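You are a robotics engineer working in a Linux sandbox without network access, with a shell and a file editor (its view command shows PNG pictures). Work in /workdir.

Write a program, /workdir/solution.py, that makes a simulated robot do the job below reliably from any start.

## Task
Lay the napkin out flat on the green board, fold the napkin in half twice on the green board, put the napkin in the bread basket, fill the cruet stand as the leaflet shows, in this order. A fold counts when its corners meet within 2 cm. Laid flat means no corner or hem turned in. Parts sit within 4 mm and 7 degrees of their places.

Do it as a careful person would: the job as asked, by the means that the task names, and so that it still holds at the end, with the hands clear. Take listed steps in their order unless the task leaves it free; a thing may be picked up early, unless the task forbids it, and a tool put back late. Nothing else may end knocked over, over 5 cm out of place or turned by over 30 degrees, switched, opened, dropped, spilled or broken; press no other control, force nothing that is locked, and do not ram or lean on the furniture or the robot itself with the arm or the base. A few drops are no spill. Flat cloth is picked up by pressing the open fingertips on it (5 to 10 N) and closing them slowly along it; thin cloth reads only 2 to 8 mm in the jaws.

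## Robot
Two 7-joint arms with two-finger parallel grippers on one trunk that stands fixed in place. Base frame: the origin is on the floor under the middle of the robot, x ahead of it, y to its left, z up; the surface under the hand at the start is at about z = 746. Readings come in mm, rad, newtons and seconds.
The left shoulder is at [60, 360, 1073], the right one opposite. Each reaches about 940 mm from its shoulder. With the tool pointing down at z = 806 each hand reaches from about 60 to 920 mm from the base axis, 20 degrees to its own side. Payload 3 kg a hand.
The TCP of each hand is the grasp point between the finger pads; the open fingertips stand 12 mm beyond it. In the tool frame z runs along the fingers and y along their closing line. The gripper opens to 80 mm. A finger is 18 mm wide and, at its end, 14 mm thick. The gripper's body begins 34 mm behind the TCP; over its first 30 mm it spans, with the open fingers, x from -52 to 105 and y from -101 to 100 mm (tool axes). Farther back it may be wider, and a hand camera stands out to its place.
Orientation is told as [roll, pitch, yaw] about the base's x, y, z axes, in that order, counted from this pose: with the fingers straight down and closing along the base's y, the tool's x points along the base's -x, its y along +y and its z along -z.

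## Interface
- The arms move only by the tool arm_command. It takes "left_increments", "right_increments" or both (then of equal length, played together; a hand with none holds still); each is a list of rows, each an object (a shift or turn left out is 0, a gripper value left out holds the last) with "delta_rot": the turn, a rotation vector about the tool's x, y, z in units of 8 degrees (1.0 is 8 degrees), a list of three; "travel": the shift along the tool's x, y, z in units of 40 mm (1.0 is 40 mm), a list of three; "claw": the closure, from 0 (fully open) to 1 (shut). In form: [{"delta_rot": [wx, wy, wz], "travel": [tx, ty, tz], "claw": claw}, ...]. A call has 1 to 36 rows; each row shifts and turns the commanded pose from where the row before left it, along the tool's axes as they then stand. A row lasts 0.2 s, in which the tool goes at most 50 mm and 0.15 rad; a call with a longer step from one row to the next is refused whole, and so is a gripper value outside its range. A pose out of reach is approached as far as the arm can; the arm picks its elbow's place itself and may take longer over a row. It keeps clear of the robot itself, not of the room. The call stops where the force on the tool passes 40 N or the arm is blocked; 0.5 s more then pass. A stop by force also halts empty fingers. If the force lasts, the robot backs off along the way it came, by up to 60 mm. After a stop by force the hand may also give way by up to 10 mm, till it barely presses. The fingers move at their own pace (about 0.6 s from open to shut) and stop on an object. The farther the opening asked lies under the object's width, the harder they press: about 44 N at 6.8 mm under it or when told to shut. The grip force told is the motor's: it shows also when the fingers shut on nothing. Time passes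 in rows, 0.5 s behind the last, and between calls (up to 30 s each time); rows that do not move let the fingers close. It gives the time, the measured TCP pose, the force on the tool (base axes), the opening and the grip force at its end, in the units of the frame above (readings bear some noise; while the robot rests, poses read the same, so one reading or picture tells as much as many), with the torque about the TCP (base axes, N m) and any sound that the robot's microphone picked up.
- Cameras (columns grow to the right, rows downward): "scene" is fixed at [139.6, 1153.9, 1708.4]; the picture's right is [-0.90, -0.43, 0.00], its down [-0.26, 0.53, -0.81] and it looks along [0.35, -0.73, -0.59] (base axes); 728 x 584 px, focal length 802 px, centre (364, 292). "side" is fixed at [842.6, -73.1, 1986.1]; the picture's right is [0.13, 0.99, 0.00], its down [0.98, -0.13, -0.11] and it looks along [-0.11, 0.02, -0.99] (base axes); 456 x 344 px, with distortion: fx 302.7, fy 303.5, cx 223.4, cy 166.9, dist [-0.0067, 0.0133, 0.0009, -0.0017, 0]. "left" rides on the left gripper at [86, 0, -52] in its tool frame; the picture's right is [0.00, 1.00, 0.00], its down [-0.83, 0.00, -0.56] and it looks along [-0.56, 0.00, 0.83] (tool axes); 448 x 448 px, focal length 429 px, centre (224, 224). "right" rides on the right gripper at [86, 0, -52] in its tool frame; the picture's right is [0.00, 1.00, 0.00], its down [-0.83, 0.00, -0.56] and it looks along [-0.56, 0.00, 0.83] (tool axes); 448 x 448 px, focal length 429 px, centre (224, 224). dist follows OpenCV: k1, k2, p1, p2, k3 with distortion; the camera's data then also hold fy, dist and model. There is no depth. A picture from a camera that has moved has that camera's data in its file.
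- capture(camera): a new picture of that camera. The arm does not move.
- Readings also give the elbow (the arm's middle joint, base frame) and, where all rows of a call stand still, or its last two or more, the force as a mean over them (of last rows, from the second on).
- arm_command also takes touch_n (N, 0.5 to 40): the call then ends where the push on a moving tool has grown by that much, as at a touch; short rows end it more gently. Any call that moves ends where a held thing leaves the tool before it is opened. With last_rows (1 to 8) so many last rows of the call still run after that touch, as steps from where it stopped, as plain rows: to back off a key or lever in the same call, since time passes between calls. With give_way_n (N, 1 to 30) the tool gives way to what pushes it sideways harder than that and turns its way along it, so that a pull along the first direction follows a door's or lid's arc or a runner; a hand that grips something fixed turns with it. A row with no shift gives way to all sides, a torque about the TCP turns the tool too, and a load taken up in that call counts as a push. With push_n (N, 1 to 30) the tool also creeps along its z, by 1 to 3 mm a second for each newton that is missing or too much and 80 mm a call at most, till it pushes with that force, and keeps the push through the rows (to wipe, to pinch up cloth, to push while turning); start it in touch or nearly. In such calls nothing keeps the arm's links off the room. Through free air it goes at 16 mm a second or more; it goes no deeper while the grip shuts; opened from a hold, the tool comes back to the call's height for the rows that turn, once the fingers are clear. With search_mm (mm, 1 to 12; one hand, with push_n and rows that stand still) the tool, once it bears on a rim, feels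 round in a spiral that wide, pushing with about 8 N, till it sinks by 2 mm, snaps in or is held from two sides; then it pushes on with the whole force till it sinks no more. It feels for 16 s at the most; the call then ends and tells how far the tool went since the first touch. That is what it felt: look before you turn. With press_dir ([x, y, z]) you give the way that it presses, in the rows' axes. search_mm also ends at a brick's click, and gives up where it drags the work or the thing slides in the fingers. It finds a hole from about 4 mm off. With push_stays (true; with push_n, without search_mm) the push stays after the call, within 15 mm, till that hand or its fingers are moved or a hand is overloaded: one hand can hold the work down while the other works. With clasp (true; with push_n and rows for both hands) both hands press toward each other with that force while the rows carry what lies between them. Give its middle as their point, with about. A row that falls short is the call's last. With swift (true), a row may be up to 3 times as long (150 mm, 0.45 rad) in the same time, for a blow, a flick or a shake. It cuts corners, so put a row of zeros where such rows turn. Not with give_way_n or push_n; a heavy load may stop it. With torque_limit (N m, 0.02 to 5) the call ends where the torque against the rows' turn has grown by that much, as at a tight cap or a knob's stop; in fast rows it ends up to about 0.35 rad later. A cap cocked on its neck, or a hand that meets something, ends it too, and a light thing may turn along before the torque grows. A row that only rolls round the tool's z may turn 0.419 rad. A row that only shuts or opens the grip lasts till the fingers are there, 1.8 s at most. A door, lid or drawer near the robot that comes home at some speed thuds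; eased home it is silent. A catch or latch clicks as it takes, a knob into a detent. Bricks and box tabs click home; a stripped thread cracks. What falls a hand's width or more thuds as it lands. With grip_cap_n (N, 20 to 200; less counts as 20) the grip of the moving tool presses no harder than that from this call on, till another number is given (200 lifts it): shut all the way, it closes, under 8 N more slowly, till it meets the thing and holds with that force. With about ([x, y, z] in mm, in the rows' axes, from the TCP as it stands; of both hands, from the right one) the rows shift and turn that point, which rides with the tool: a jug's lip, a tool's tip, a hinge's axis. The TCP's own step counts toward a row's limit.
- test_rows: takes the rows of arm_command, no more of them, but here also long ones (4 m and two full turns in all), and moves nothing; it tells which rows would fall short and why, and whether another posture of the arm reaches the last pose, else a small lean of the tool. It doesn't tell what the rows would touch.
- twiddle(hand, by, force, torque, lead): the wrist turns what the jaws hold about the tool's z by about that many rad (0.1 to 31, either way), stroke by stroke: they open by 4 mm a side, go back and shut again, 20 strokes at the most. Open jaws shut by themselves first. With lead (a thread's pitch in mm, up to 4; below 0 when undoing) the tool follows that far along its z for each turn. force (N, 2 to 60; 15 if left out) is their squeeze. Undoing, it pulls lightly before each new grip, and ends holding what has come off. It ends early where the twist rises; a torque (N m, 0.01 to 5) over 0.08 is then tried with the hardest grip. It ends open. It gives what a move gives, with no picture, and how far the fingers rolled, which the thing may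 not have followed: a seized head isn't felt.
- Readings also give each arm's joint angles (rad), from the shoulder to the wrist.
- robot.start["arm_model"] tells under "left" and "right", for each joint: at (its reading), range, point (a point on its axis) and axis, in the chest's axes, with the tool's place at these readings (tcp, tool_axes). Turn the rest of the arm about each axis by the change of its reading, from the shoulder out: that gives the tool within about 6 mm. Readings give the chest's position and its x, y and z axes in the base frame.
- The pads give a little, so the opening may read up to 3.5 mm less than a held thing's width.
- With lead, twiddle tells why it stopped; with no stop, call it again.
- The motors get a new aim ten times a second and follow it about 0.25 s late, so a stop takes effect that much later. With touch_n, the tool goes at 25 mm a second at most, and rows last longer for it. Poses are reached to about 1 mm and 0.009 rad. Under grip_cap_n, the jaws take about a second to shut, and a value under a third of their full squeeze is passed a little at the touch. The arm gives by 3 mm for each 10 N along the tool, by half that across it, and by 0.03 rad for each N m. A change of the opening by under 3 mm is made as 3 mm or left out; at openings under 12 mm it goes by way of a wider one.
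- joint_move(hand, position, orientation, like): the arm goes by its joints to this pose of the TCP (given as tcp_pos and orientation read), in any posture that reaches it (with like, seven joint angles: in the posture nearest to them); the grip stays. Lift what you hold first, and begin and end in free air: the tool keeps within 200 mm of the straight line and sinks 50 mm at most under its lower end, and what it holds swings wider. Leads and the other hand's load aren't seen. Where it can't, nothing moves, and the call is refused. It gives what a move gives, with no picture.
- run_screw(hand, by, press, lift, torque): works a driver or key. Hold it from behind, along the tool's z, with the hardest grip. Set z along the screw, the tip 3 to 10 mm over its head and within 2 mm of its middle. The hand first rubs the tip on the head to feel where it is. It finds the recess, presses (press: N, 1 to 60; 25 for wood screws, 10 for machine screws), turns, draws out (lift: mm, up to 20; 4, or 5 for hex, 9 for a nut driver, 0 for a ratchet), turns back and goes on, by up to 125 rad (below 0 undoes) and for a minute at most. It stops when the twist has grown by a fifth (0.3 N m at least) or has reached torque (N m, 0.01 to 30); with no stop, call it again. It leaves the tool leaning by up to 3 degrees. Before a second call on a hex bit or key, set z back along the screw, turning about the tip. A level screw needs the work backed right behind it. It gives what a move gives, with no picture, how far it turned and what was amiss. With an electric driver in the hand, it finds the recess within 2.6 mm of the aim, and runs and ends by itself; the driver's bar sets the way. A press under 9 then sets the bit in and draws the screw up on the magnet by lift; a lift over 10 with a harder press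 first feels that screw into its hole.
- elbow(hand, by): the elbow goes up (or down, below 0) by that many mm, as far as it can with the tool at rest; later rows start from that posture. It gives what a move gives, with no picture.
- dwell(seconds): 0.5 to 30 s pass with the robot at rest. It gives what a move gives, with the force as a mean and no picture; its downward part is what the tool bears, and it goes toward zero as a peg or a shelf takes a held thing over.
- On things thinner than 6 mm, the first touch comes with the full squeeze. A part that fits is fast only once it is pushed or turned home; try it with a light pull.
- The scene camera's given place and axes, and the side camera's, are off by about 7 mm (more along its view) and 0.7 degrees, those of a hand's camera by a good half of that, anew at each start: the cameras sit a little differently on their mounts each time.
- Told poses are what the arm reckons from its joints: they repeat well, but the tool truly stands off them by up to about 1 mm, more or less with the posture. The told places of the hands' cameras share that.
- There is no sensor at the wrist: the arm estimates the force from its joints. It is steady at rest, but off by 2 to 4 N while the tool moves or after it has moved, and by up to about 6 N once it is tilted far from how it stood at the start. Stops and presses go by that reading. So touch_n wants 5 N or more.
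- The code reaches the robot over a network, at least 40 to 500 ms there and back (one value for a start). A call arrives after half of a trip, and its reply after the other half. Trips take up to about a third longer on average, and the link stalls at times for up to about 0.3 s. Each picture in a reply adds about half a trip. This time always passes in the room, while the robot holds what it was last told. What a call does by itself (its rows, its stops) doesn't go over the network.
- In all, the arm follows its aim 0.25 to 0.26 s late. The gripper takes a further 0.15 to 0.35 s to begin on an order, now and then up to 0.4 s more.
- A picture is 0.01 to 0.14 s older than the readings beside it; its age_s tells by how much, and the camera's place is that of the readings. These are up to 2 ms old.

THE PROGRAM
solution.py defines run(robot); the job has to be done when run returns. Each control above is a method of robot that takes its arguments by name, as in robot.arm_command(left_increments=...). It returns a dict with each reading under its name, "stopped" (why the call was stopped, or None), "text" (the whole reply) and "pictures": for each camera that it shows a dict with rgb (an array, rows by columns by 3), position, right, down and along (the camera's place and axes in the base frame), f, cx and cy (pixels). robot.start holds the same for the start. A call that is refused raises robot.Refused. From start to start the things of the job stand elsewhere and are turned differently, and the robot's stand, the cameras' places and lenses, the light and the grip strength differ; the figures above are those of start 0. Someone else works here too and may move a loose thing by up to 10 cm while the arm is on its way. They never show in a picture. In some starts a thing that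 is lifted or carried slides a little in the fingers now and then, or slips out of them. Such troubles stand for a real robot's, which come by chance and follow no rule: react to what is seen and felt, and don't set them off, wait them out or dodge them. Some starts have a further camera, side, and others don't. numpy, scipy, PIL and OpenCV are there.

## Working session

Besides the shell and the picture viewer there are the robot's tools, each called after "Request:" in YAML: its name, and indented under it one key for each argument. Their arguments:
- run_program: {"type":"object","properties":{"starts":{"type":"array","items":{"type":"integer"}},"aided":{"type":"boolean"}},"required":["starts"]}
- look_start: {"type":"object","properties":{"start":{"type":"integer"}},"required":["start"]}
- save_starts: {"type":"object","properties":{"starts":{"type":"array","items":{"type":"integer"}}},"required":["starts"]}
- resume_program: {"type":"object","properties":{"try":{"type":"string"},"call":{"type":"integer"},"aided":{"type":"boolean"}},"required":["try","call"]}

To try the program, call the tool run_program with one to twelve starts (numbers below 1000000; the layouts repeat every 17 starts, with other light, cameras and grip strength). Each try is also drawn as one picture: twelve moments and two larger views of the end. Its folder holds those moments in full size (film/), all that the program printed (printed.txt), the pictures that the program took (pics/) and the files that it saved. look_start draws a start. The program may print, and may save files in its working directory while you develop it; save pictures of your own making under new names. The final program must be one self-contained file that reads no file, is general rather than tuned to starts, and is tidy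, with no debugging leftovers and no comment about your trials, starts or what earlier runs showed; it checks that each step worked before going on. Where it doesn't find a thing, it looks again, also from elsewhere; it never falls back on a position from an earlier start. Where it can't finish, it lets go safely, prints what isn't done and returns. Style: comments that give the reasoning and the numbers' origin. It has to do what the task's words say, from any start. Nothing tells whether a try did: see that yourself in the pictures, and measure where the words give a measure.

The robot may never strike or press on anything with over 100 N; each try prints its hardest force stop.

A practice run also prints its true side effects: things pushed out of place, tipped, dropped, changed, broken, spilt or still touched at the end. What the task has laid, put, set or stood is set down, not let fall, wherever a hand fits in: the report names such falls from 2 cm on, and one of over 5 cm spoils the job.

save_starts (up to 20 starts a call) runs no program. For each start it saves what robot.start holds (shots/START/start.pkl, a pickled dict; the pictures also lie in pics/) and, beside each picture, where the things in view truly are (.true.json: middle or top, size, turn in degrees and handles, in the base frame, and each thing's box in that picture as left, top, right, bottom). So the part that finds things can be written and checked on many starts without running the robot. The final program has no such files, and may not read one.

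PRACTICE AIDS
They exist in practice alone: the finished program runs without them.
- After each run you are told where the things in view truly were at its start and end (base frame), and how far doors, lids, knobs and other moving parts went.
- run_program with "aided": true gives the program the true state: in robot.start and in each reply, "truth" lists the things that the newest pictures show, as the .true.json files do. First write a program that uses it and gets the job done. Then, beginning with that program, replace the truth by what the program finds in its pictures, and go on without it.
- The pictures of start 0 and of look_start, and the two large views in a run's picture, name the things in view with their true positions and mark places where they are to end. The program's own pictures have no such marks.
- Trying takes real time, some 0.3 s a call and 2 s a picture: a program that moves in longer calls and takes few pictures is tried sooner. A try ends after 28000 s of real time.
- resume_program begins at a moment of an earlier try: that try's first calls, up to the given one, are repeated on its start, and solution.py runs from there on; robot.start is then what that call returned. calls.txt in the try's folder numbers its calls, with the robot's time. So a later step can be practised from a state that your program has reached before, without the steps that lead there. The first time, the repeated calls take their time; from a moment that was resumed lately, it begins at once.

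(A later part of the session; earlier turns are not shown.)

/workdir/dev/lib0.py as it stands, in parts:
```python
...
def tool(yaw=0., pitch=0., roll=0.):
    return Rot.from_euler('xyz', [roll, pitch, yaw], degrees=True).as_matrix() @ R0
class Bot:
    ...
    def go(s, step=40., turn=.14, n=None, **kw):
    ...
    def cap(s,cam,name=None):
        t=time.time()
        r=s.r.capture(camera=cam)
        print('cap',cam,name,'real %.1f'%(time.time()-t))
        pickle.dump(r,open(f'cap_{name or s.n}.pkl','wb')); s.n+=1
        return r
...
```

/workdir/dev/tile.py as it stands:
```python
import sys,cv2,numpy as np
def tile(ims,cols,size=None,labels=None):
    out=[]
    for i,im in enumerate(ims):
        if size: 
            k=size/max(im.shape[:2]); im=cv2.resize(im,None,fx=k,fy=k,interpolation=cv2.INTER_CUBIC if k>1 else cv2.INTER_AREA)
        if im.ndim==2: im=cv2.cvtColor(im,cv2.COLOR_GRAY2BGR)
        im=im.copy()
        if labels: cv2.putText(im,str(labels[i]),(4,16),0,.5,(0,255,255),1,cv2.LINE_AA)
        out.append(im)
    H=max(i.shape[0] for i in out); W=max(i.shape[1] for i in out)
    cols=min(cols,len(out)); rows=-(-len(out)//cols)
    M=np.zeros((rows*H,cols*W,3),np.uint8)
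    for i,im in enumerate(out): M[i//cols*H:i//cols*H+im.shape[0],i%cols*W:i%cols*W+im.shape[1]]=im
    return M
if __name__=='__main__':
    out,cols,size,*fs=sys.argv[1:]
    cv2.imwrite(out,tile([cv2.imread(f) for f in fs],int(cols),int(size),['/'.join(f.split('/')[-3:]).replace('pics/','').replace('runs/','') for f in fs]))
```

View /workdir/view/a.png

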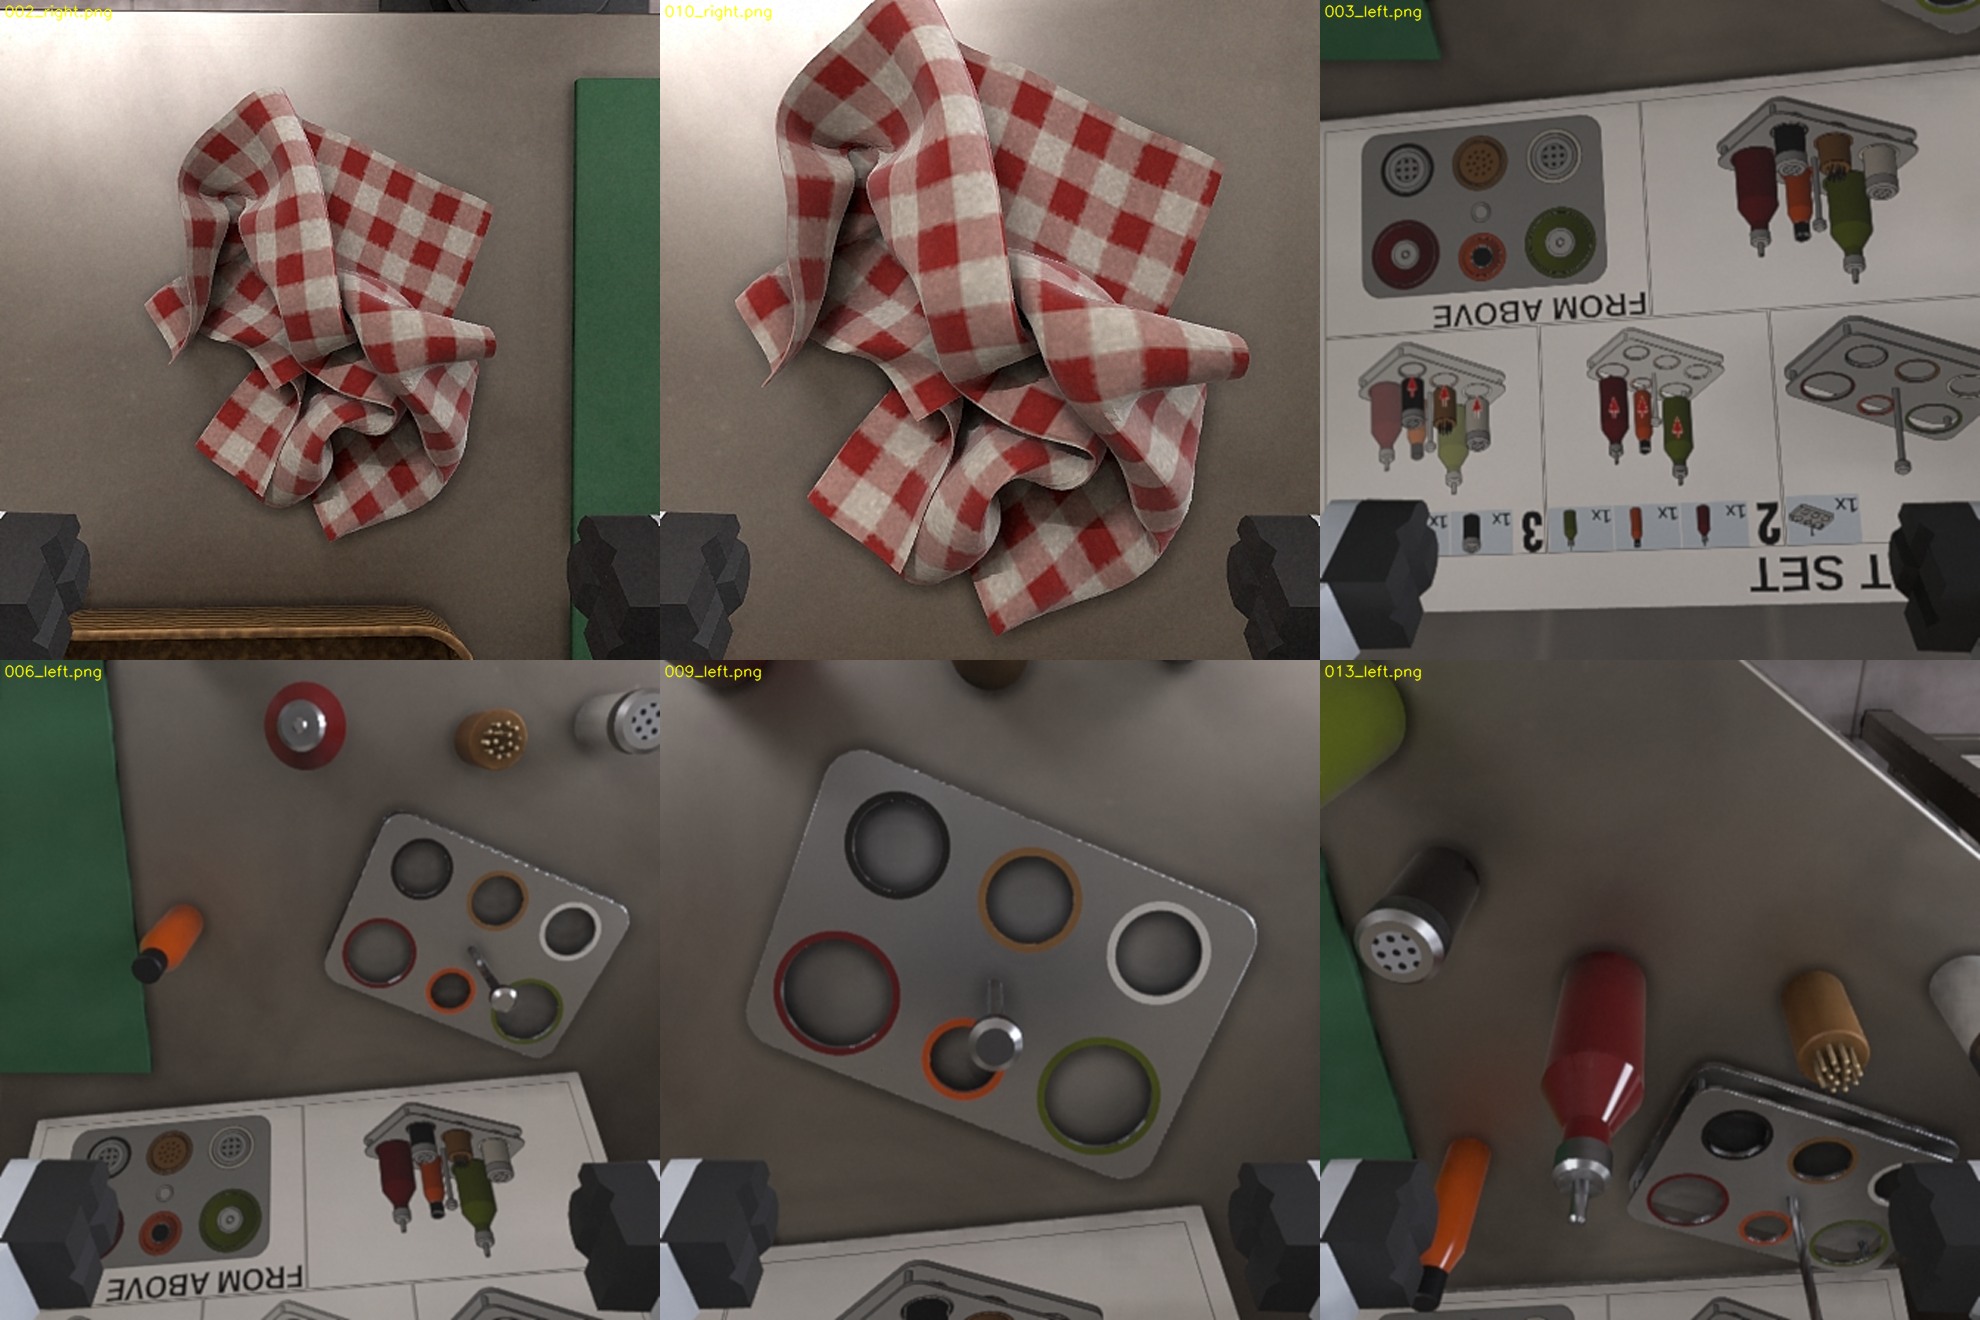

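```bash
cd /workdir; cat >> dev/lib0.py <<'E'
def look(pos,target,up=(0,0,1)):
    """tool pose for a camera at pos looking at target; picture-down points along `up`"""
    a=np.array(target,float)-pos; a/=np.linalg.norm(a)
    d=np.array(up,float); d=d-a*(a@d); d/=np.linalg.norm(d); r=np.cross(d,a)
    C=np.array([[0,1,0],[-.8264,0,-.5632],[-.5632,0,.8264]]).T
    Q=Rot.from_matrix(np.column_stack([r,d,a])@C.T).as_matrix()
    return np.array(pos,float)-Q@np.array([86,0,-52.]),Q
def nap(r):
    for t in r.get('truth',[]):
        if t['name']=='napkin': print('   NAP',t['own_corners'],t['lies_open'],t['top_z']); return t
def pinch(b,h,xy,yaw,z0=746,op=30,push=7,pitch=0):
    Q=tool(yaw,pitch); c=1-op/80
    b.go(**{h:([*xy,z0+60],Q,c)})
    b.go(**{h:([*xy,z0+20],Q,c)})
    b.go(**{h:([*xy,z0+6],Q,c)},step=3,touch_n=5)
    rows=[{'claw':c+(1-c)*k/8} for k in range(1,9)]+[{'claw':1}]*3
    b.last=b.r.arm_command(**{h+'_increments':rows},push_n=push)
    print('pinched',b.last[h+'_tcp_pos'],b.last[h+'_ft_force'],b.last[h+'_grip_width'],b.last['stopped'],b.last['time'])
E
cat dev/lib0.py > solution.py; cat >> solution.py <<'E'
def run(robot):
    b=Bot(robot)
    c=np.array([512,-215.]); u=np.array([0.40,-0.92])
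    pinch(b,'right',c+u*22,23,740,op=30)
    nap(b.cap('right'))
    b.go(right=([520,-235,800],tool(23)),step=15)
    nap(b.cap('right'))
    b.go(right=([560,-250,1000],tool(0)),step=25)
    b.go(right=([560,-150,1250],tool(0)),step=25)
    nap(b.cap('scene'))
    b.go(left=look(np.array([450,330,1150.]),[560,-150,1020]))
    nap(b.cap('left'))
    nap(b.cap('right'))
    b.go(right=([560,-150,1250],tool(90)),step=25)
    nap(b.cap('left'))
    nap(b.cap('scene'))
E
```

```text
(no output)
```

Request:
run_program:
  starts: [0]
  aided: true

```text
start 0: the program ran to its end; ended at 24 s after 16 calls; force stops 0; side effects: napkin is still touched; picture: runs/003_start0/film.png
truly, at the start (base frame, mm): napkin middle [586.0, -309.0, 758.0], its own corners [[638.0, -295.0, 740.0], [674.0, -344.0, 762.0], [602.0, -392.0, 778.0], [512.0, -215.0, 741.0]], 29% lying open; green board top [645.0, 40.0, 746.0], turned 90.0 degrees; bread basket top [860.0, -352.0, 745.0], turned -89.0 degrees; cruet stand middle [739.0, 482.0, 796.0], turned -112.0 degrees; oil cruet middle [476.0, 279.0, 810.0], turned -132.0 degrees; chilli oil bottle middle [731.0, 284.0, 789.0], turned -150.0 degrees; vinegar cruet middle [606.0, 373.0, 810.0], turned -104.0 degrees; salt shaker middle [603.0, 552.0, 773.0], turned 129.0 degrees; toothpick holder middle [612.0, 479.0, 771.0], turned -154.0 degrees; pepper shaker middle [548.0, 302.0, 773.0], turned 99.0 degrees; cruet stand leaflet middle [965.0, 375.0, 873.0], turned -84.0 degrees
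truly, at the end (base frame, mm): napkin middle [563.0, -152.0, 1023.0], its own corners [[518.0, -110.0, 959.0], [551.0, -156.0, 802.0], [620.0, -164.0, 960.0], [555.0, -149.0, 1228.0]], 14% lying open; green board top [645.0, 40.0, 746.0], turned 90.0 degrees; bread basket top [860.0, -352.0, 745.0], turned -89.0 degrees; cruet stand middle [739.0, 482.0, 796.0], turned -112.0 degrees; oil cruet middle [476.0, 279.0, 810.0], turned -132.0 degrees; chilli oil bottle middle [731.0, 284.0, 789.0], turned -150.0 degrees; vinegar cruet middle [606.0, 373.0, 810.0], turned -104.0 degrees; salt shaker middle [603.0, 552.0, 773.0], turned 129.0 degrees; toothpick holder middle [612.0, 479.0, 771.0], turned -154.0 degrees; pepper shaker middle [548.0, 302.0, 773.0], turned 99.0 degrees
go {'right': ([521.0, -235.0, 800.0], [520.9, -234.6, 800.1], [0.8, 0.0, 1.1], 29.9)} None t 2.3 real 1.1 []
go {'right': ([521.0, -235.0, 760.0], [520.9, -236.2, 760.1], [2.4, -0.4, 0.5], 29.9)} None t 3.4 real 1.1 []
go {'right': ([521.0, -235.0, 746.0], [521.0, -235.9, 753.7], [-0.1, -0.5, 0.1], 29.9)} stopped in row 4 (right hand): the force on the tool changed by as much as was asked; the commanded pose now lies on the row's line, as far along as the tool got t 5.0 real 3.4 []
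pinched [521.6, -235.0, 753.7] [1.4, -1.4, 7.1] 2.0 None 8.2
cap right None real 1.1
   NAP [[638.0, -295.0, 740.0], [674.0, -344.0, 762.0], [601.0, -393.0, 780.0], [519.0, -227.0, 740.0]] 0.3 805.0
go {'right': ([520, -235, 800], [519.2, -236.0, 796.5], [0.8, -0.1, -0.7], 1.8)} None t 10.1 real 5.1 []
cap right None real 1.3
   NAP [[638.0, -295.0, 740.0], [674.0, -345.0, 761.0], [536.0, -451.0, 741.0], [518.0, -231.0, 776.0]] 0.33 800.0
go {'right': ([560, -250, 1000], [560.0, -249.5, 1000.1], [1.8, -0.6, 0.2], 1.8)} None t 13.0 real 6.7 []
go {'right': ([560, -150, 1250], [558.9, -150.1, 1250.4], [1.0, -0.6, -0.6], 2.0)} None t 16.0 real 6.3 []
cap scene None real 1.6
   NAP [[602.0, -105.0, 962.0], [551.0, -144.0, 802.0], [530.0, -202.0, 962.0], [560.0, -145.0, 1229.0]] 0.14 1248.0
go {'left': ([472.0, 233.0, 1167.0], [472.5, 233.4, 1166.9], [2.3, 1.0, 0.5], 80.1)} None t 19.3 real 7.2 []
cap left None real 1.2
   NAP [[585.0, -105.0, 963.0], [552.0, -151.0, 802.0], [545.0, -203.0, 964.0], [560.0, -145.0, 1229.0]] 0.14 1249.0
cap right None real 1.2
   NAP [[590.0, -104.0, 963.0], [551.0, -148.0, 802.0], [550.0, -201.0, 964.0], [560.0, -145.0, 1229.0]] 0.14 1249.0
go {'right': ([560, -150, 1250], [560.5, -149.8, 1250.2], [0.3, 0.5, 0.3], 2.0)} None t 23.2 real 8.3 []
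cap left None real 1.3
   NAP [[516.0, -128.0, 961.0], [553.0, -155.0, 802.0], [597.0, -141.0, 961.0], [555.0, -149.0, 1228.0]] 0.14 1248.0
cap scene None real 1.5
   NAP [[517.0, -108.0, 959.0], [552.0, -154.0, 802.0], [614.0, -161.0, 959.0], [555.0, -149.0, 1228.0]] 0.14 1248.0
```

```bash
cd /workdir/runs/003_start0/pics; python3 ../../../dev/tile.py /workdir/view/a.png 4 480 $(ls *.png | grep -v ^000)
```

```text
(no output)
```

View /workdir/view/a.png

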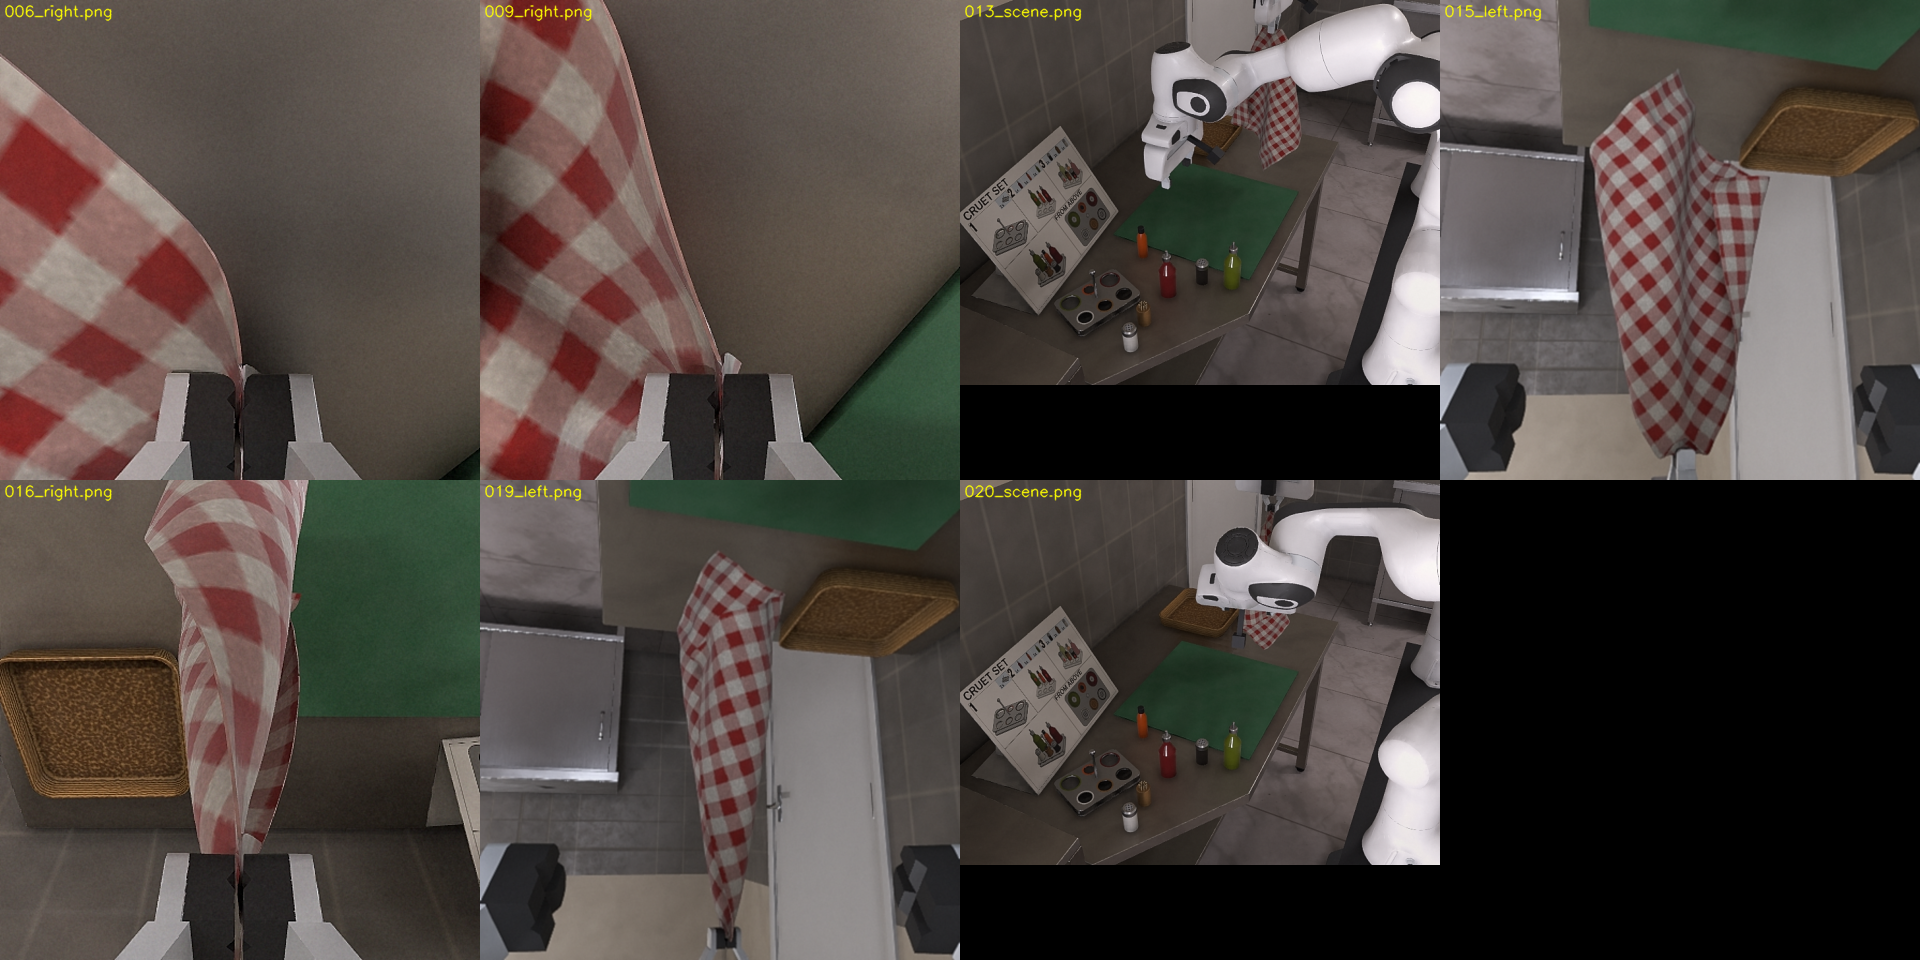

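```bash
cd /workdir; cat >> dev/lib0.py <<'E'
def down_view(pos,yaw=180):
    Q=tool(yaw,34.3) if False else Rot.from_euler('z',yaw,degrees=True).as_matrix()@tool(0,34.3)
    return np.array(pos,float)-Q@np.array([86,0,-52.]),Q
E
cat dev/lib0.py > solution.py; cat >> solution.py <<'E'
def run(robot):
    b=Bot(robot)
    b.go(left=([400,400,1200],tool(0)))
    b.go(right=([700,-100,1230],tool(60)))
    b.go(right=([760,-120,1195],tool(60)),step=25)
    b.go(right=([720,-80,1080],tool(60)),step=25)
    b.go(right=([480,180,790],tool(60)),step=25)
    b.go(right=([480,180,765],tool(60)),step=10)
    b.go(right=([480,180,765],tool(60),.5),n=3)
    b.go(right=([480,180,900],tool(60)))
    b.go(right=([480,40,1100],tool(120),0))
    b.go(right=down_view([630,40,1250]))
    nap(b.cap('right'))
    b.go(right=([500,-150,1100],tool(90)))
    b.go(right=([500,-150,1100],tool(0)))
    b.go(left=look(np.array([480,350,1170.]),[500,-150,1170]))
    b.cap('left')
    b.go(right=([500,-150,1100],tool(90)))
    b.cap('left')
    b.go(right=([500,-150,1100],tool(-90+1)))
    b.cap('left')
E
```

```text
(no output)
```

Request:
resume_program:
  try: "003_start0"
  call: 16
  aided: true

```text
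start 0: the program ran to its end; ended at 66 s after 19 calls; force stops 0; side effects: none; picture: runs/004_start0/film.png
truly, at the start (base frame, mm): napkin middle [586.0, -309.0, 758.0], its own corners [[638.0, -295.0, 740.0], [674.0, -344.0, 762.0], [602.0, -392.0, 778.0], [512.0, -215.0, 741.0]], 29% lying open; green board top [645.0, 40.0, 746.0], turned 90.0 degrees; bread basket top [860.0, -352.0, 745.0], turned -89.0 degrees; cruet stand middle [739.0, 482.0, 796.0], turned -112.0 degrees; oil cruet middle [476.0, 279.0, 810.0], turned -132.0 degrees; chilli oil bottle middle [731.0, 284.0, 789.0], turned -150.0 degrees; vinegar cruet middle [606.0, 373.0, 810.0], turned -104.0 degrees; salt shaker middle [603.0, 552.0, 773.0], turned 129.0 degrees; toothpick holder middle [612.0, 479.0, 771.0], turned -154.0 degrees; pepper shaker middle [548.0, 302.0, 773.0], turned 99.0 degrees; cruet stand leaflet middle [965.0, 375.0, 873.0], turned -84.0 degrees
truly, at the end (base frame, mm): napkin middle [615.0, 44.0, 757.0], its own corners [[704.0, 11.0, 747.0], [700.0, -64.0, 749.0], [685.0, -21.0, 766.0], [464.0, 193.0, 747.0]], 42% lying open; green board top [645.0, 40.0, 746.0], turned 90.0 degrees; bread basket top [860.0, -352.0, 745.0], turned -89.0 degrees; cruet stand middle [739.0, 482.0, 796.0], turned -112.0 degrees; oil cruet middle [476.0, 279.0, 810.0], turned -132.0 degrees; chilli oil bottle middle [731.0, 284.0, 789.0], turned -150.0 degrees; vinegar cruet middle [606.0, 373.0, 810.0], turned -104.0 degrees; salt shaker middle [603.0, 552.0, 773.0], turned 129.0 degrees; toothpick holder middle [612.0, 479.0, 771.0], turned -154.0 degrees; pepper shaker middle [548.0, 302.0, 773.0], turned 99.0 degrees
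go {'left': ([400, 400, 1200], [399.9, 400.4, 1200.5], [0.3, -0.7, 2.8], 80.1)} None t 27.0 real 5.4 []
go {'right': ([700, -100, 1230], [700.9, -100.5, 1229.9], [1.1, -0.9, -0.8], 2.0)} None t 28.7 real 2.9 []
go {'right': ([760, -120, 1195], [738.3, -114.2, 1206.3], [-0.4, -0.6, 0.9], 2.0)} None t 30.2 real 2.8 []
go {'right': ([720, -80, 1080], [720.0, -79.6, 1080.1], [-0.3, -0.8, 1.4], 2.0)} None t 32.3 real 5.1 []
go {'right': ([480, 180, 790], [479.7, 179.1, 789.4], [1.1, -1.3, 0.2], 2.0)} None t 36.9 real 10.6 []
go {'right': ([480, 180, 765], [479.3, 180.7, 764.9], [0.6, -0.4, -0.2], 2.0)} None t 38.2 real 2.5 []
go {'right': ([480, 180, 765], [479.2, 179.5, 764.6], [-0.2, -0.8, 0.0], 39.8)} None t 40.0 real 2.8 []
go {'right': ([480, 180, 900], [480.0, 179.2, 901.0], [0.5, -1.8, -1.2], 39.8)} None t 41.7 real 1.9 []
go {'right': ([480, 40, 1100], [479.9, 39.6, 1099.9], [0.5, -0.6, -0.5], 79.9)} None t 44.1 real 1.4 []
go {'right': ([588.0, 40.0, 1159.0], [588.9, 40.1, 1158.1], [-0.9, -1.1, 0.4], 79.9)} None t 46.7 real 1.7 []
cap right None real 0.6
   NAP [[704.0, 11.0, 747.0], [700.0, -64.0, 749.0], [685.0, -21.0, 766.0], [464.0, 193.0, 747.0]] 0.42 783.0
go {'right': ([500, -150, 1100], [499.3, -149.5, 1100.5], [2.7, 0.0, -1.2], 79.9)} None t 50.2 real 1.7 []
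go {'right': ([500, -150, 1100], [500.3, -150.2, 1099.8], [0.8, 1.2, 1.2], 79.9)} None t 53.4 real 1.8 []
go {'left': ([484.0, 259.0, 1212.0], [483.1, 258.5, 1212.3], [0.2, -0.1, 1.1], 80.1)} None t 56.8 real 1.5 []
cap left None real 0.9
go {'right': ([500, -150, 1100], [500.6, -150.2, 1099.6], [1.4, -1.9, 0.0], 79.9)} None t 60.3 real 1.6 []
cap left None real 0.6
go {'right': ([500, -150, 1100], [500.5, -150.4, 1100.0], [0.3, -1.5, -1.1], 79.9)} None t 66.0 real 2.5 []
cap left None real 0.9
```

```bash
cd /workdir/runs/004_start0/pics; ls; python3 ../../../dev/tile.py /workdir/view/a.png 2 800 $(ls *.png | grep -v ^000 | tail -4)
```

```text
021_scene.json
021_scene.png
035_right.json
035_right.png
041_left.json
041_left.png
043_left.json
043_left.png
046_left.json
046_left.png
```

View /workdir/view/a.png

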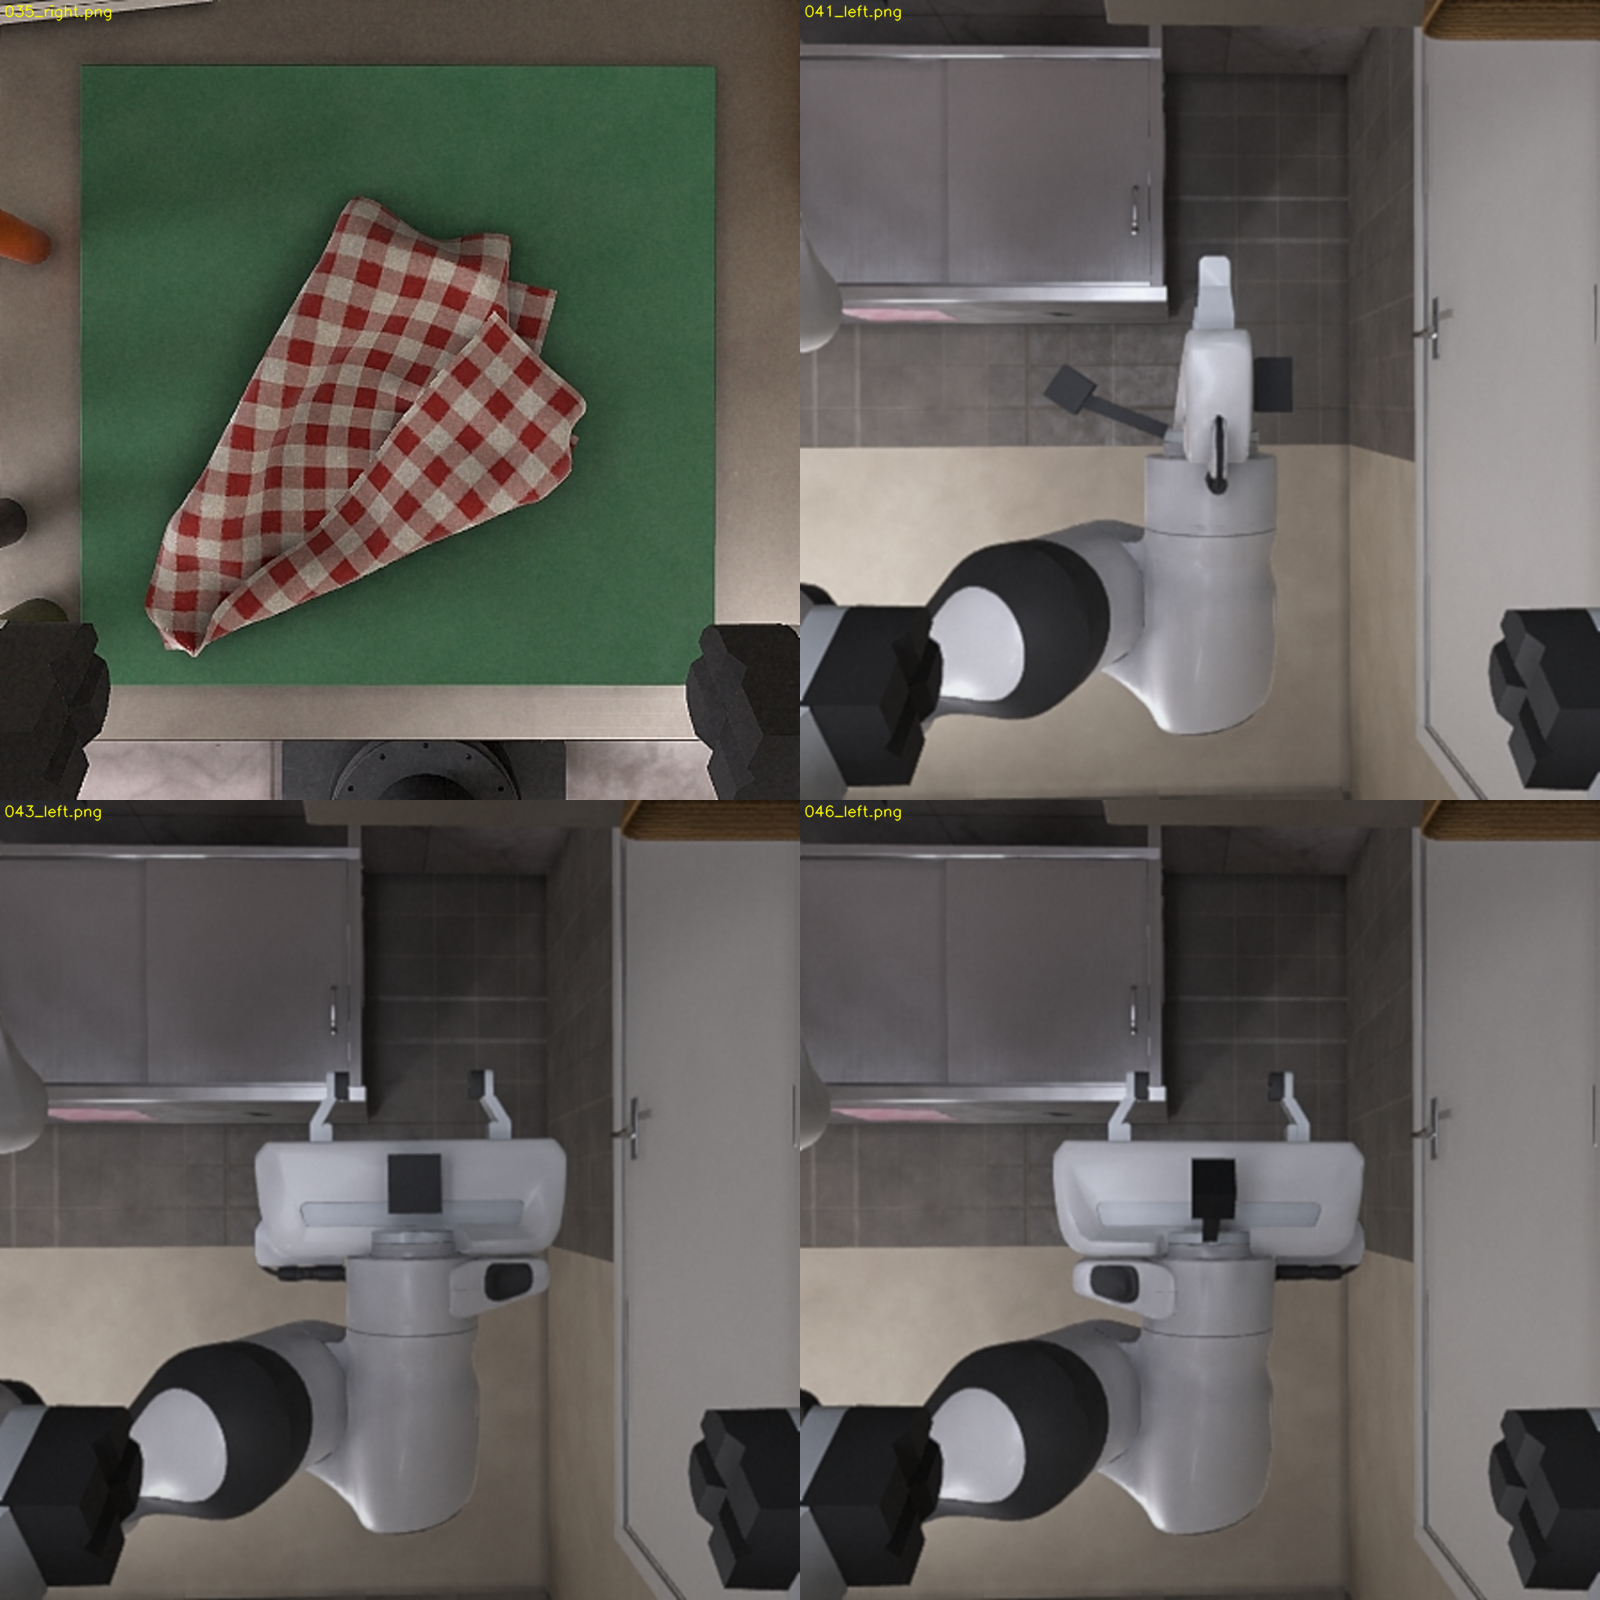

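```bash
cd /workdir; mkdir -p src; cat > src/a_motion.py <<'E'
import itertools
import math

import cv2
import numpy as np
from scipy import ndimage, optimize
from scipy.spatial.transform import Rotation

HANDS = ("left", "right")


class GiveUp(Exception):
    """A step cannot be finished."""


def unit(v):
    v = np.asarray(v, float)
    return v / max(np.linalg.norm(v), 1e-9)


def heading(degrees):
    return np.array([math.cos(math.radians(degrees)), math.sin(math.radians(degrees))])


def bearing(v):
    return math.degrees(math.atan2(v[1], v[0]))


def wrap(degrees, period=360.0):
    return (degrees + period / 2) % period - period / 2


def norm(v):
    return float(np.linalg.norm(v))


# ----------------------------------------------------------------------------- poses
# A pose is (x, y, z, yaw, lean_x, lean_y) in mm and degrees. The tool is turned by yaw
# about the vertical and then tipped so that its fingers point along the lean vector.
# Yaw is never wrapped, so a straight blend of two poses stays inside the wrist's range.

TOOL_DOWN = np.diag([-1.0, 1.0, -1.0])


def pose(xy, z, yaw=0.0, lean=(0.0, 0.0)):
    return np.array([xy[0], xy[1], z, yaw, lean[0], lean[1]], float)


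def raised(p, dz):
    return p + [0, 0, dz, 0, 0, 0]


def axes(p):
    """The tool's axes as columns, for one pose or for an array of poses."""
    p = np.asarray(p, float)
    zero = np.zeros_like(p[..., 0])
    tip = Rotation.from_rotvec(np.stack([p[..., 5], -p[..., 4], zero], -1), degrees=True)
    turn = Rotation.from_rotvec(np.stack([zero, zero, p[..., 3]], -1), degrees=True)
    return (tip * turn).as_matrix() @ TOOL_DOWN


def pose_from(position, tool_axes, near_yaw):
    z = tool_axes[:, 2]
    lean = unit(z[:2]) * math.degrees(math.atan2(norm(z[:2]), -z[2]))
    turn = axes(pose((0, 0), 0, 0, lean)).T @ tool_axes
    yaw = -math.degrees(math.atan2(turn[1, 0], turn[0, 0]))
    return pose(position, position[2], near_yaw + wrap(yaw - near_yaw), lean)


class Arms:
    """Turns waypoints into rows and keeps track of where the hands were sent."""

    def __init__(self, robot):
        self.robot = robot
        self.now = robot.start
        self.aim = {}
        for hand in HANDS:
            shoulder, *_, wrist = self.now[hand + "_joint angles"]
            self.aim[hand] = pose((0, 0), 0, math.degrees(wrist - shoulder) * (1 if hand == "left" else -1))
            self.aim[hand] = self.at(hand)

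    def tool_axes(self, hand):
        return Rotation.from_euler("xyz", self.now[hand + "_orientation"]).as_matrix() @ TOOL_DOWN

    def at(self, hand):
        return pose_from(self.now[hand + "_tcp_pos"], self.tool_axes(hand), self.aim[hand][3])

    def width(self, hand):
        return self.now[hand + "_grip_width"]

    def force(self, hand):
        return np.array(self.now[hand + "_ft_force"], float)

    def send(self, rows, **options):
        self.now = self.robot.arm_command(**{h + "_increments": r for h, r in rows.items()}, **options)
        return self.now["stopped"]

    def resync(self, hand):
        """After a stop the commanded pose is unknown: the arm gives 0.3 mm per N along the tool."""
        self.aim[hand] = raised(self.at(hand), -0.3 * max(self.force(hand)[2], 0.0))

    def move(self, paths, step=45.0, opening=None, **options):
        """Play one waypoint or a list of them for each hand, in step. Returns why it stopped, or None."""
        paths = {h: np.vstack([self.aim[h], p]) for h, p in paths.items()}
        legs = np.array([np.diff(p, axis=0) for p in paths.values()])
        turn = np.abs(legs[..., 3]) + np.linalg.norm(legs[..., 4:], axis=-1)
        # A row may turn 8.6 degrees; slow moves turn more slowly too.
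        cost = np.maximum(np.linalg.norm(legs[..., :3], axis=-1) / step, turn / min(8.0, 2 + step / 5)).max(0)
        if np.all(np.abs(legs[..., [0, 1, 2, 4, 5]]) < 1e-6) and step >= 45:
            cost = turn.max(0) / 22
        stations = np.r_[0, np.cumsum(np.maximum(cost, 1e-6))]
        times = np.linspace(0, stations[-1], math.ceil(stations[-1] - 1e-9) + 1)
        tracks, rows = {}, {}
        for hand, path in paths.items():
            track = np.column_stack([np.interp(times, stations, column) for column in path.T])
            frames = axes(track)
            back = frames[:-1].transpose(0, 2, 1)
            shifts = np.einsum("nij,nj->ni", back, np.diff(track[:, :3], axis=0)) / 40
            turns = Rotation.from_matrix(back @ frames[1:]).as_rotvec(degrees=True) / 8
            claw = {} if opening is None else {"claw": 1 - opening / 80}
            tracks[hand] = track
            rows[hand] = [{"travel": s.tolist(), "delta_rot": t.tolist(), **claw} for s, t in zip(shifts, turns)]
        for first in range(0, len(times) - 1, 36):
            stopped = self.send({h: r[first:first + 36] for h, r in rows.items()}, **options)
            for hand, track in tracks.items():
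                self.aim[hand] = track[min(first + 36, len(times) - 1)]
                miss = self.at(hand) - self.aim[hand]
                if norm(miss[:3]) > 12 or norm(miss[3:]) > 4:
                    stopped = stopped or f"the {hand} hand fell short by {norm(miss[:3]):.0f} mm"
            for hand in tracks:
                miss = self.at(hand) - self.aim[hand]
                if stopped or "push_n" in options:
                    self.resync(hand)
                elif norm(self.force(hand)) < 4.5 and (norm(miss[:3]) > 1.6 or norm(miss[3:]) > 0.8):
                    self.aim[hand] = self.at(hand)
            if stopped:
                return stopped
        return None

    def grip(self, hands, openings, **options):
        """Drive the jaws through a list of openings (mm) with the tools at rest."""
        stopped = self.send({h: [{"claw": 1 - w / 80} for w in openings] for h in hands}, **options)
        if stopped or "push_n" in options:
            for hand in hands:
                self.resync(hand)
        return stopped

    def wait(self, seconds):
        self.now = self.robot.dwell(seconds=seconds)
E
cat > src/b_camera.py <<'E'


# ----------------------------------------------------------------------------- cameras

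CAMERA_AT = np.array([86.0, 0.0, -52.0])    # on the hand, in tool axes
CAMERA_TILT = 34.3                          # degrees between its view and the fingers


def camera_pose(target, distance, yaw, slant=0.0):
    """The pose that sees a point from that far, from straight above or slanted forward by some degrees."""
    p = pose((0, 0), 0, yaw, heading(yaw) * (slant - CAMERA_TILT))
    along = np.r_[heading(yaw) * math.sin(math.radians(slant)), -math.cos(math.radians(slant))]
    p[:3] = np.asarray(target, float) - along * distance - axes(p) @ CAMERA_AT
    return p


class View:
    """A picture with its pinhole camera."""

    def __init__(self, picture, tool_axes=None):
        self.rgb = np.asarray(picture["rgb"])
        self.focal = picture["f"]
        self.centre = np.array([picture["cx"], picture["cy"]]) - 0.5
        self.told_position = np.array(picture["position"], float)
        self.told_frame = np.column_stack([picture[k] for k in ("right", "down", "along")])
        self.correct(np.zeros(6))

    def correct(self, mount):
        """Apply the mount's error: a shift (mm) and a turn (degrees), both in the camera's own axes."""
        self.position = self.told_position + self.told_frame @ mount[:3]
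        self.frame = self.told_frame @ Rotation.from_rotvec(mount[3:], degrees=True).as_matrix()

    def project(self, points):
        local = (np.asarray(points, float) - self.position) @ self.frame
        return local[..., :2] / np.maximum(local[..., 2:], 1e-3) * self.focal + self.centre

    def rays(self, pixels):
        flat = (np.asarray(pixels, float) - self.centre) / self.focal
        return np.concatenate([flat, np.ones_like(flat[..., :1])], -1) @ self.frame.T

    def on_level(self, pixels, z):
        rays = self.rays(pixels)
        return (self.position + rays * ((z - self.position[2]) / np.minimum(rays[..., 2:], -1e-3)))[..., :2]
E
cat > dev/dbg.py <<'E'

import pickle, time, os
def nap(r,tag=''):
    for t in r.get('truth',[]):
        if t['name']=='napkin':
            print('   NAP',tag,np.array(t['own_corners']).astype(int).tolist(),t['lies_open'],t['top_z']); return np.array(t['own_corners'])
def truth(r,name):
    return next((t for t in r.get('truth',[]) if t['name']==name),None)
class Logged:
    def __init__(s,robot,verbose=True):
        s.r=robot; s.start=robot.start; s.Refused=robot.Refused; s.v=verbose; s.n=0
    def __getattr__(s,name):
        f=getattr(s.r,name)
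        def call(**k):
            r=f(**k); s.n+=1
            if name=='arm_command' and s.v:
                hs=[h for h in HANDS if h+'_increments' in k]
                print('  #%d t=%.0f'%(s.n,r['time']),*['%s %s F%s w%.1f'%(h[0],r[h+'_tcp_pos'],r[h+'_ft_force'],r[h+'_grip_width']) for h in hs],{a:b for a,b in k.items() if 'incr' not in a} or '',(r['stopped'] or '')[:110])
            return r
        return call
E
cat > dev/exp.sh <<'E'
#!/bin/bash
# usage: dev/exp.sh file.py  -> solution.py = sources + debug helpers + experiment
cd /workdir; cat src/[a-y]_*.py dev/dbg.py "$@" > solution.py; python3 -m py_compile solution.py
E
chmod +x dev/exp.sh
cat > dev/x_common.py <<'E'

def xpinch(A,ps,z0,op=30,push=7):
    """ps: hand -> pose (xy,yaw)"""
    A.move({h:pose(p,z0+70,p[3],p[4:]) for h,p in ps.items()},opening=op)
    A.move({h:pose(p,z0+20,p[3],p[4:]) for h,p in ps.items()})
    for h,p in ps.items():
        A.move({h:pose(p,z0+6,p[3],p[4:])},step=3,touch_n=5)
        A.grip([h],list(np.linspace(op,0,8))+[0,0,0],push_n=push)
def top(A,robot,B,tag='',hand='right',d=500):
    o='left' if hand=='right' else 'right'; s=1 if hand=='right' else -1
    A.move({h:pose(A.aim[h],max(A.aim[h][2],1000),A.aim[h][3]) for h in HANDS})
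    A.move({o:pose((450,s*380),1100,0),hand:camera_pose([B[0]-15,B[1],746],d,180*s)},opening=80)
    return nap(robot.capture(camera=hand),tag)
E
cat > dev/x1.py <<'E'
def run(robot):
    robot=Logged(robot); A=Arms(robot)
    B=np.array([645,40.])
    K=top(A,robot,B)
    # corner 2 lies on top of other layers, corner 1 on the board
    A.move({'right':pose((650,-50),1000,20)})
    u=heading(bearing(K[3,:2]-K[2,:2])-45*-1)
    print(u)
    xpinch(A,{'right':pose(K[2,:2]+heading(180)*18,0,90)},746,op=24)
    robot.capture(camera='right')
    A.move({'right':pose((660,-80),850,90)},step=20)
    nap(robot.capture(camera='scene'))
    A.move({'right':pose((600,-100),1230,90)},step=30)
    nap(robot.capture(camera='scene'))
E
dev/exp.sh dev/x_common.py dev/x1.py
```

```text
(no output)
```

Request:
resume_program:
  try: "004_start0"
  call: 27
  aided: true

```text
start 0: the program ran to its end; ended at 77 s after 13 calls; force stops 0; side effects: none; picture: runs/005_start0/film.png
truly, at the start (base frame, mm): napkin middle [586.0, -309.0, 758.0], its own corners [[638.0, -295.0, 740.0], [674.0, -344.0, 762.0], [602.0, -392.0, 778.0], [512.0, -215.0, 741.0]], 29% lying open; green board top [645.0, 40.0, 746.0], turned 90.0 degrees; bread basket top [860.0, -352.0, 745.0], turned -89.0 degrees; cruet stand middle [739.0, 482.0, 796.0], turned -112.0 degrees; oil cruet middle [476.0, 279.0, 810.0], turned -132.0 degrees; chilli oil bottle middle [731.0, 284.0, 789.0], turned -150.0 degrees; vinegar cruet middle [606.0, 373.0, 810.0], turned -104.0 degrees; salt shaker middle [603.0, 552.0, 773.0], turned 129.0 degrees; toothpick holder middle [612.0, 479.0, 771.0], turned -154.0 degrees; pepper shaker middle [548.0, 302.0, 773.0], turned 99.0 degrees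; cruet stand leaflet middle [965.0, 375.0, 873.0], turned -84.0 degrees
truly, at the end (base frame, mm): napkin middle [620.0, 40.0, 756.0], its own corners [[705.0, 8.0, 747.0], [703.0, -63.0, 749.0], [683.0, -26.0, 754.0], [464.0, 182.0, 747.0]], 42% lying open; green board top [645.0, 40.0, 746.0], turned 90.0 degrees; bread basket top [860.0, -352.0, 745.0], turned -89.0 degrees; cruet stand middle [739.0, 482.0, 796.0], turned -112.0 degrees; oil cruet middle [476.0, 279.0, 810.0], turned -132.0 degrees; chilli oil bottle middle [731.0, 284.0, 789.0], turned -150.0 degrees; vinegar cruet middle [606.0, 373.0, 810.0], turned -104.0 degrees; salt shaker middle [603.0, 552.0, 773.0], turned 129.0 degrees; toothpick holder middle [612.0, 479.0, 771.0], turned -154.0 degrees; pepper shaker middle [548.0, 302.0, 773.0], turned 99.0 degrees
  #1 t=49 l [400.4, 400.2, 1200.7] F[-1.1, 1.9, 1.3] w80.1 r [589.1, 40.0, 1158.2] F[-0.1, -1.1, 0.2] w79.9  
  #2 t=51 l [449.9, 379.6, 1099.1] F[1.2, 1.2, 1.2] w80.1 r [587.8, 39.8, 1154.9] F[1.8, -0.6, 1.2] w79.9  
   NAP  [[704, 11, 747], [700, -64, 749], [685, -21, 766], [464, 193, 747]] 0.42 783.0
  #4 t=57 r [649.4, -50.2, 1000.5] F[-0.7, -0.7, 1.1] w79.9  
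[-0.99987055 -0.01608987]
  #5 t=59 r [666.5, -21.8, 816.9] F[0.4, -0.5, 0.4] w24.0  
  #6 t=61 r [666.3, -21.2, 766.4] F[1.3, -1.0, 0.4] w24.0  
  #7 t=62 r [666.9, -20.8, 761.4] F[1.0, -0.4, 0.5] w24.0 {'touch_n': 5} stopped in row 5 (right hand): the force on the tool changed by as much as was asked; the commanded pose now l
  #8 t=70 r [667.3, -20.7, 760.6] F[1.6, -0.1, 7.8] w0.0 {'push_n': 7} 
  #10 t=73 r [659.4, -80.3, 848.9] F[1.7, 0.0, -0.8] w0.0  
   NAP  [[705, 8, 747], [703, -63, 749], [683, -26, 754], [464, 182, 747]] 0.42 781.0
  #12 t=77 r [599.0, -99.5, 1228.1] F[1.8, -0.3, -1.9] w0.0  
   NAP  [[705, 8, 747], [703, -63, 749], [683, -26, 754], [464, 182, 747]] 0.42 781.0
```

```bash
cd /workdir/runs/005_start0/; ls pics film; python3 ../../dev/tile.py /workdir/view/a.png 3 560 $(ls pics/*right.png | tail -2) film/11*
```

```text
film:
00_23s.png
01_29s.png
02_37s.png
03_44s.png
04_51s.png
05_57s.png
06_57s.png
07_62s.png
08_71s.png
09_73s.png
10_77s.png
11_77s.png

pics:
037_right.json
037_right.png
041_right.json
041_right.png
050_right.json
050_right.png
052_scene.json
052_scene.png
054_scene.json
054_scene.png
```

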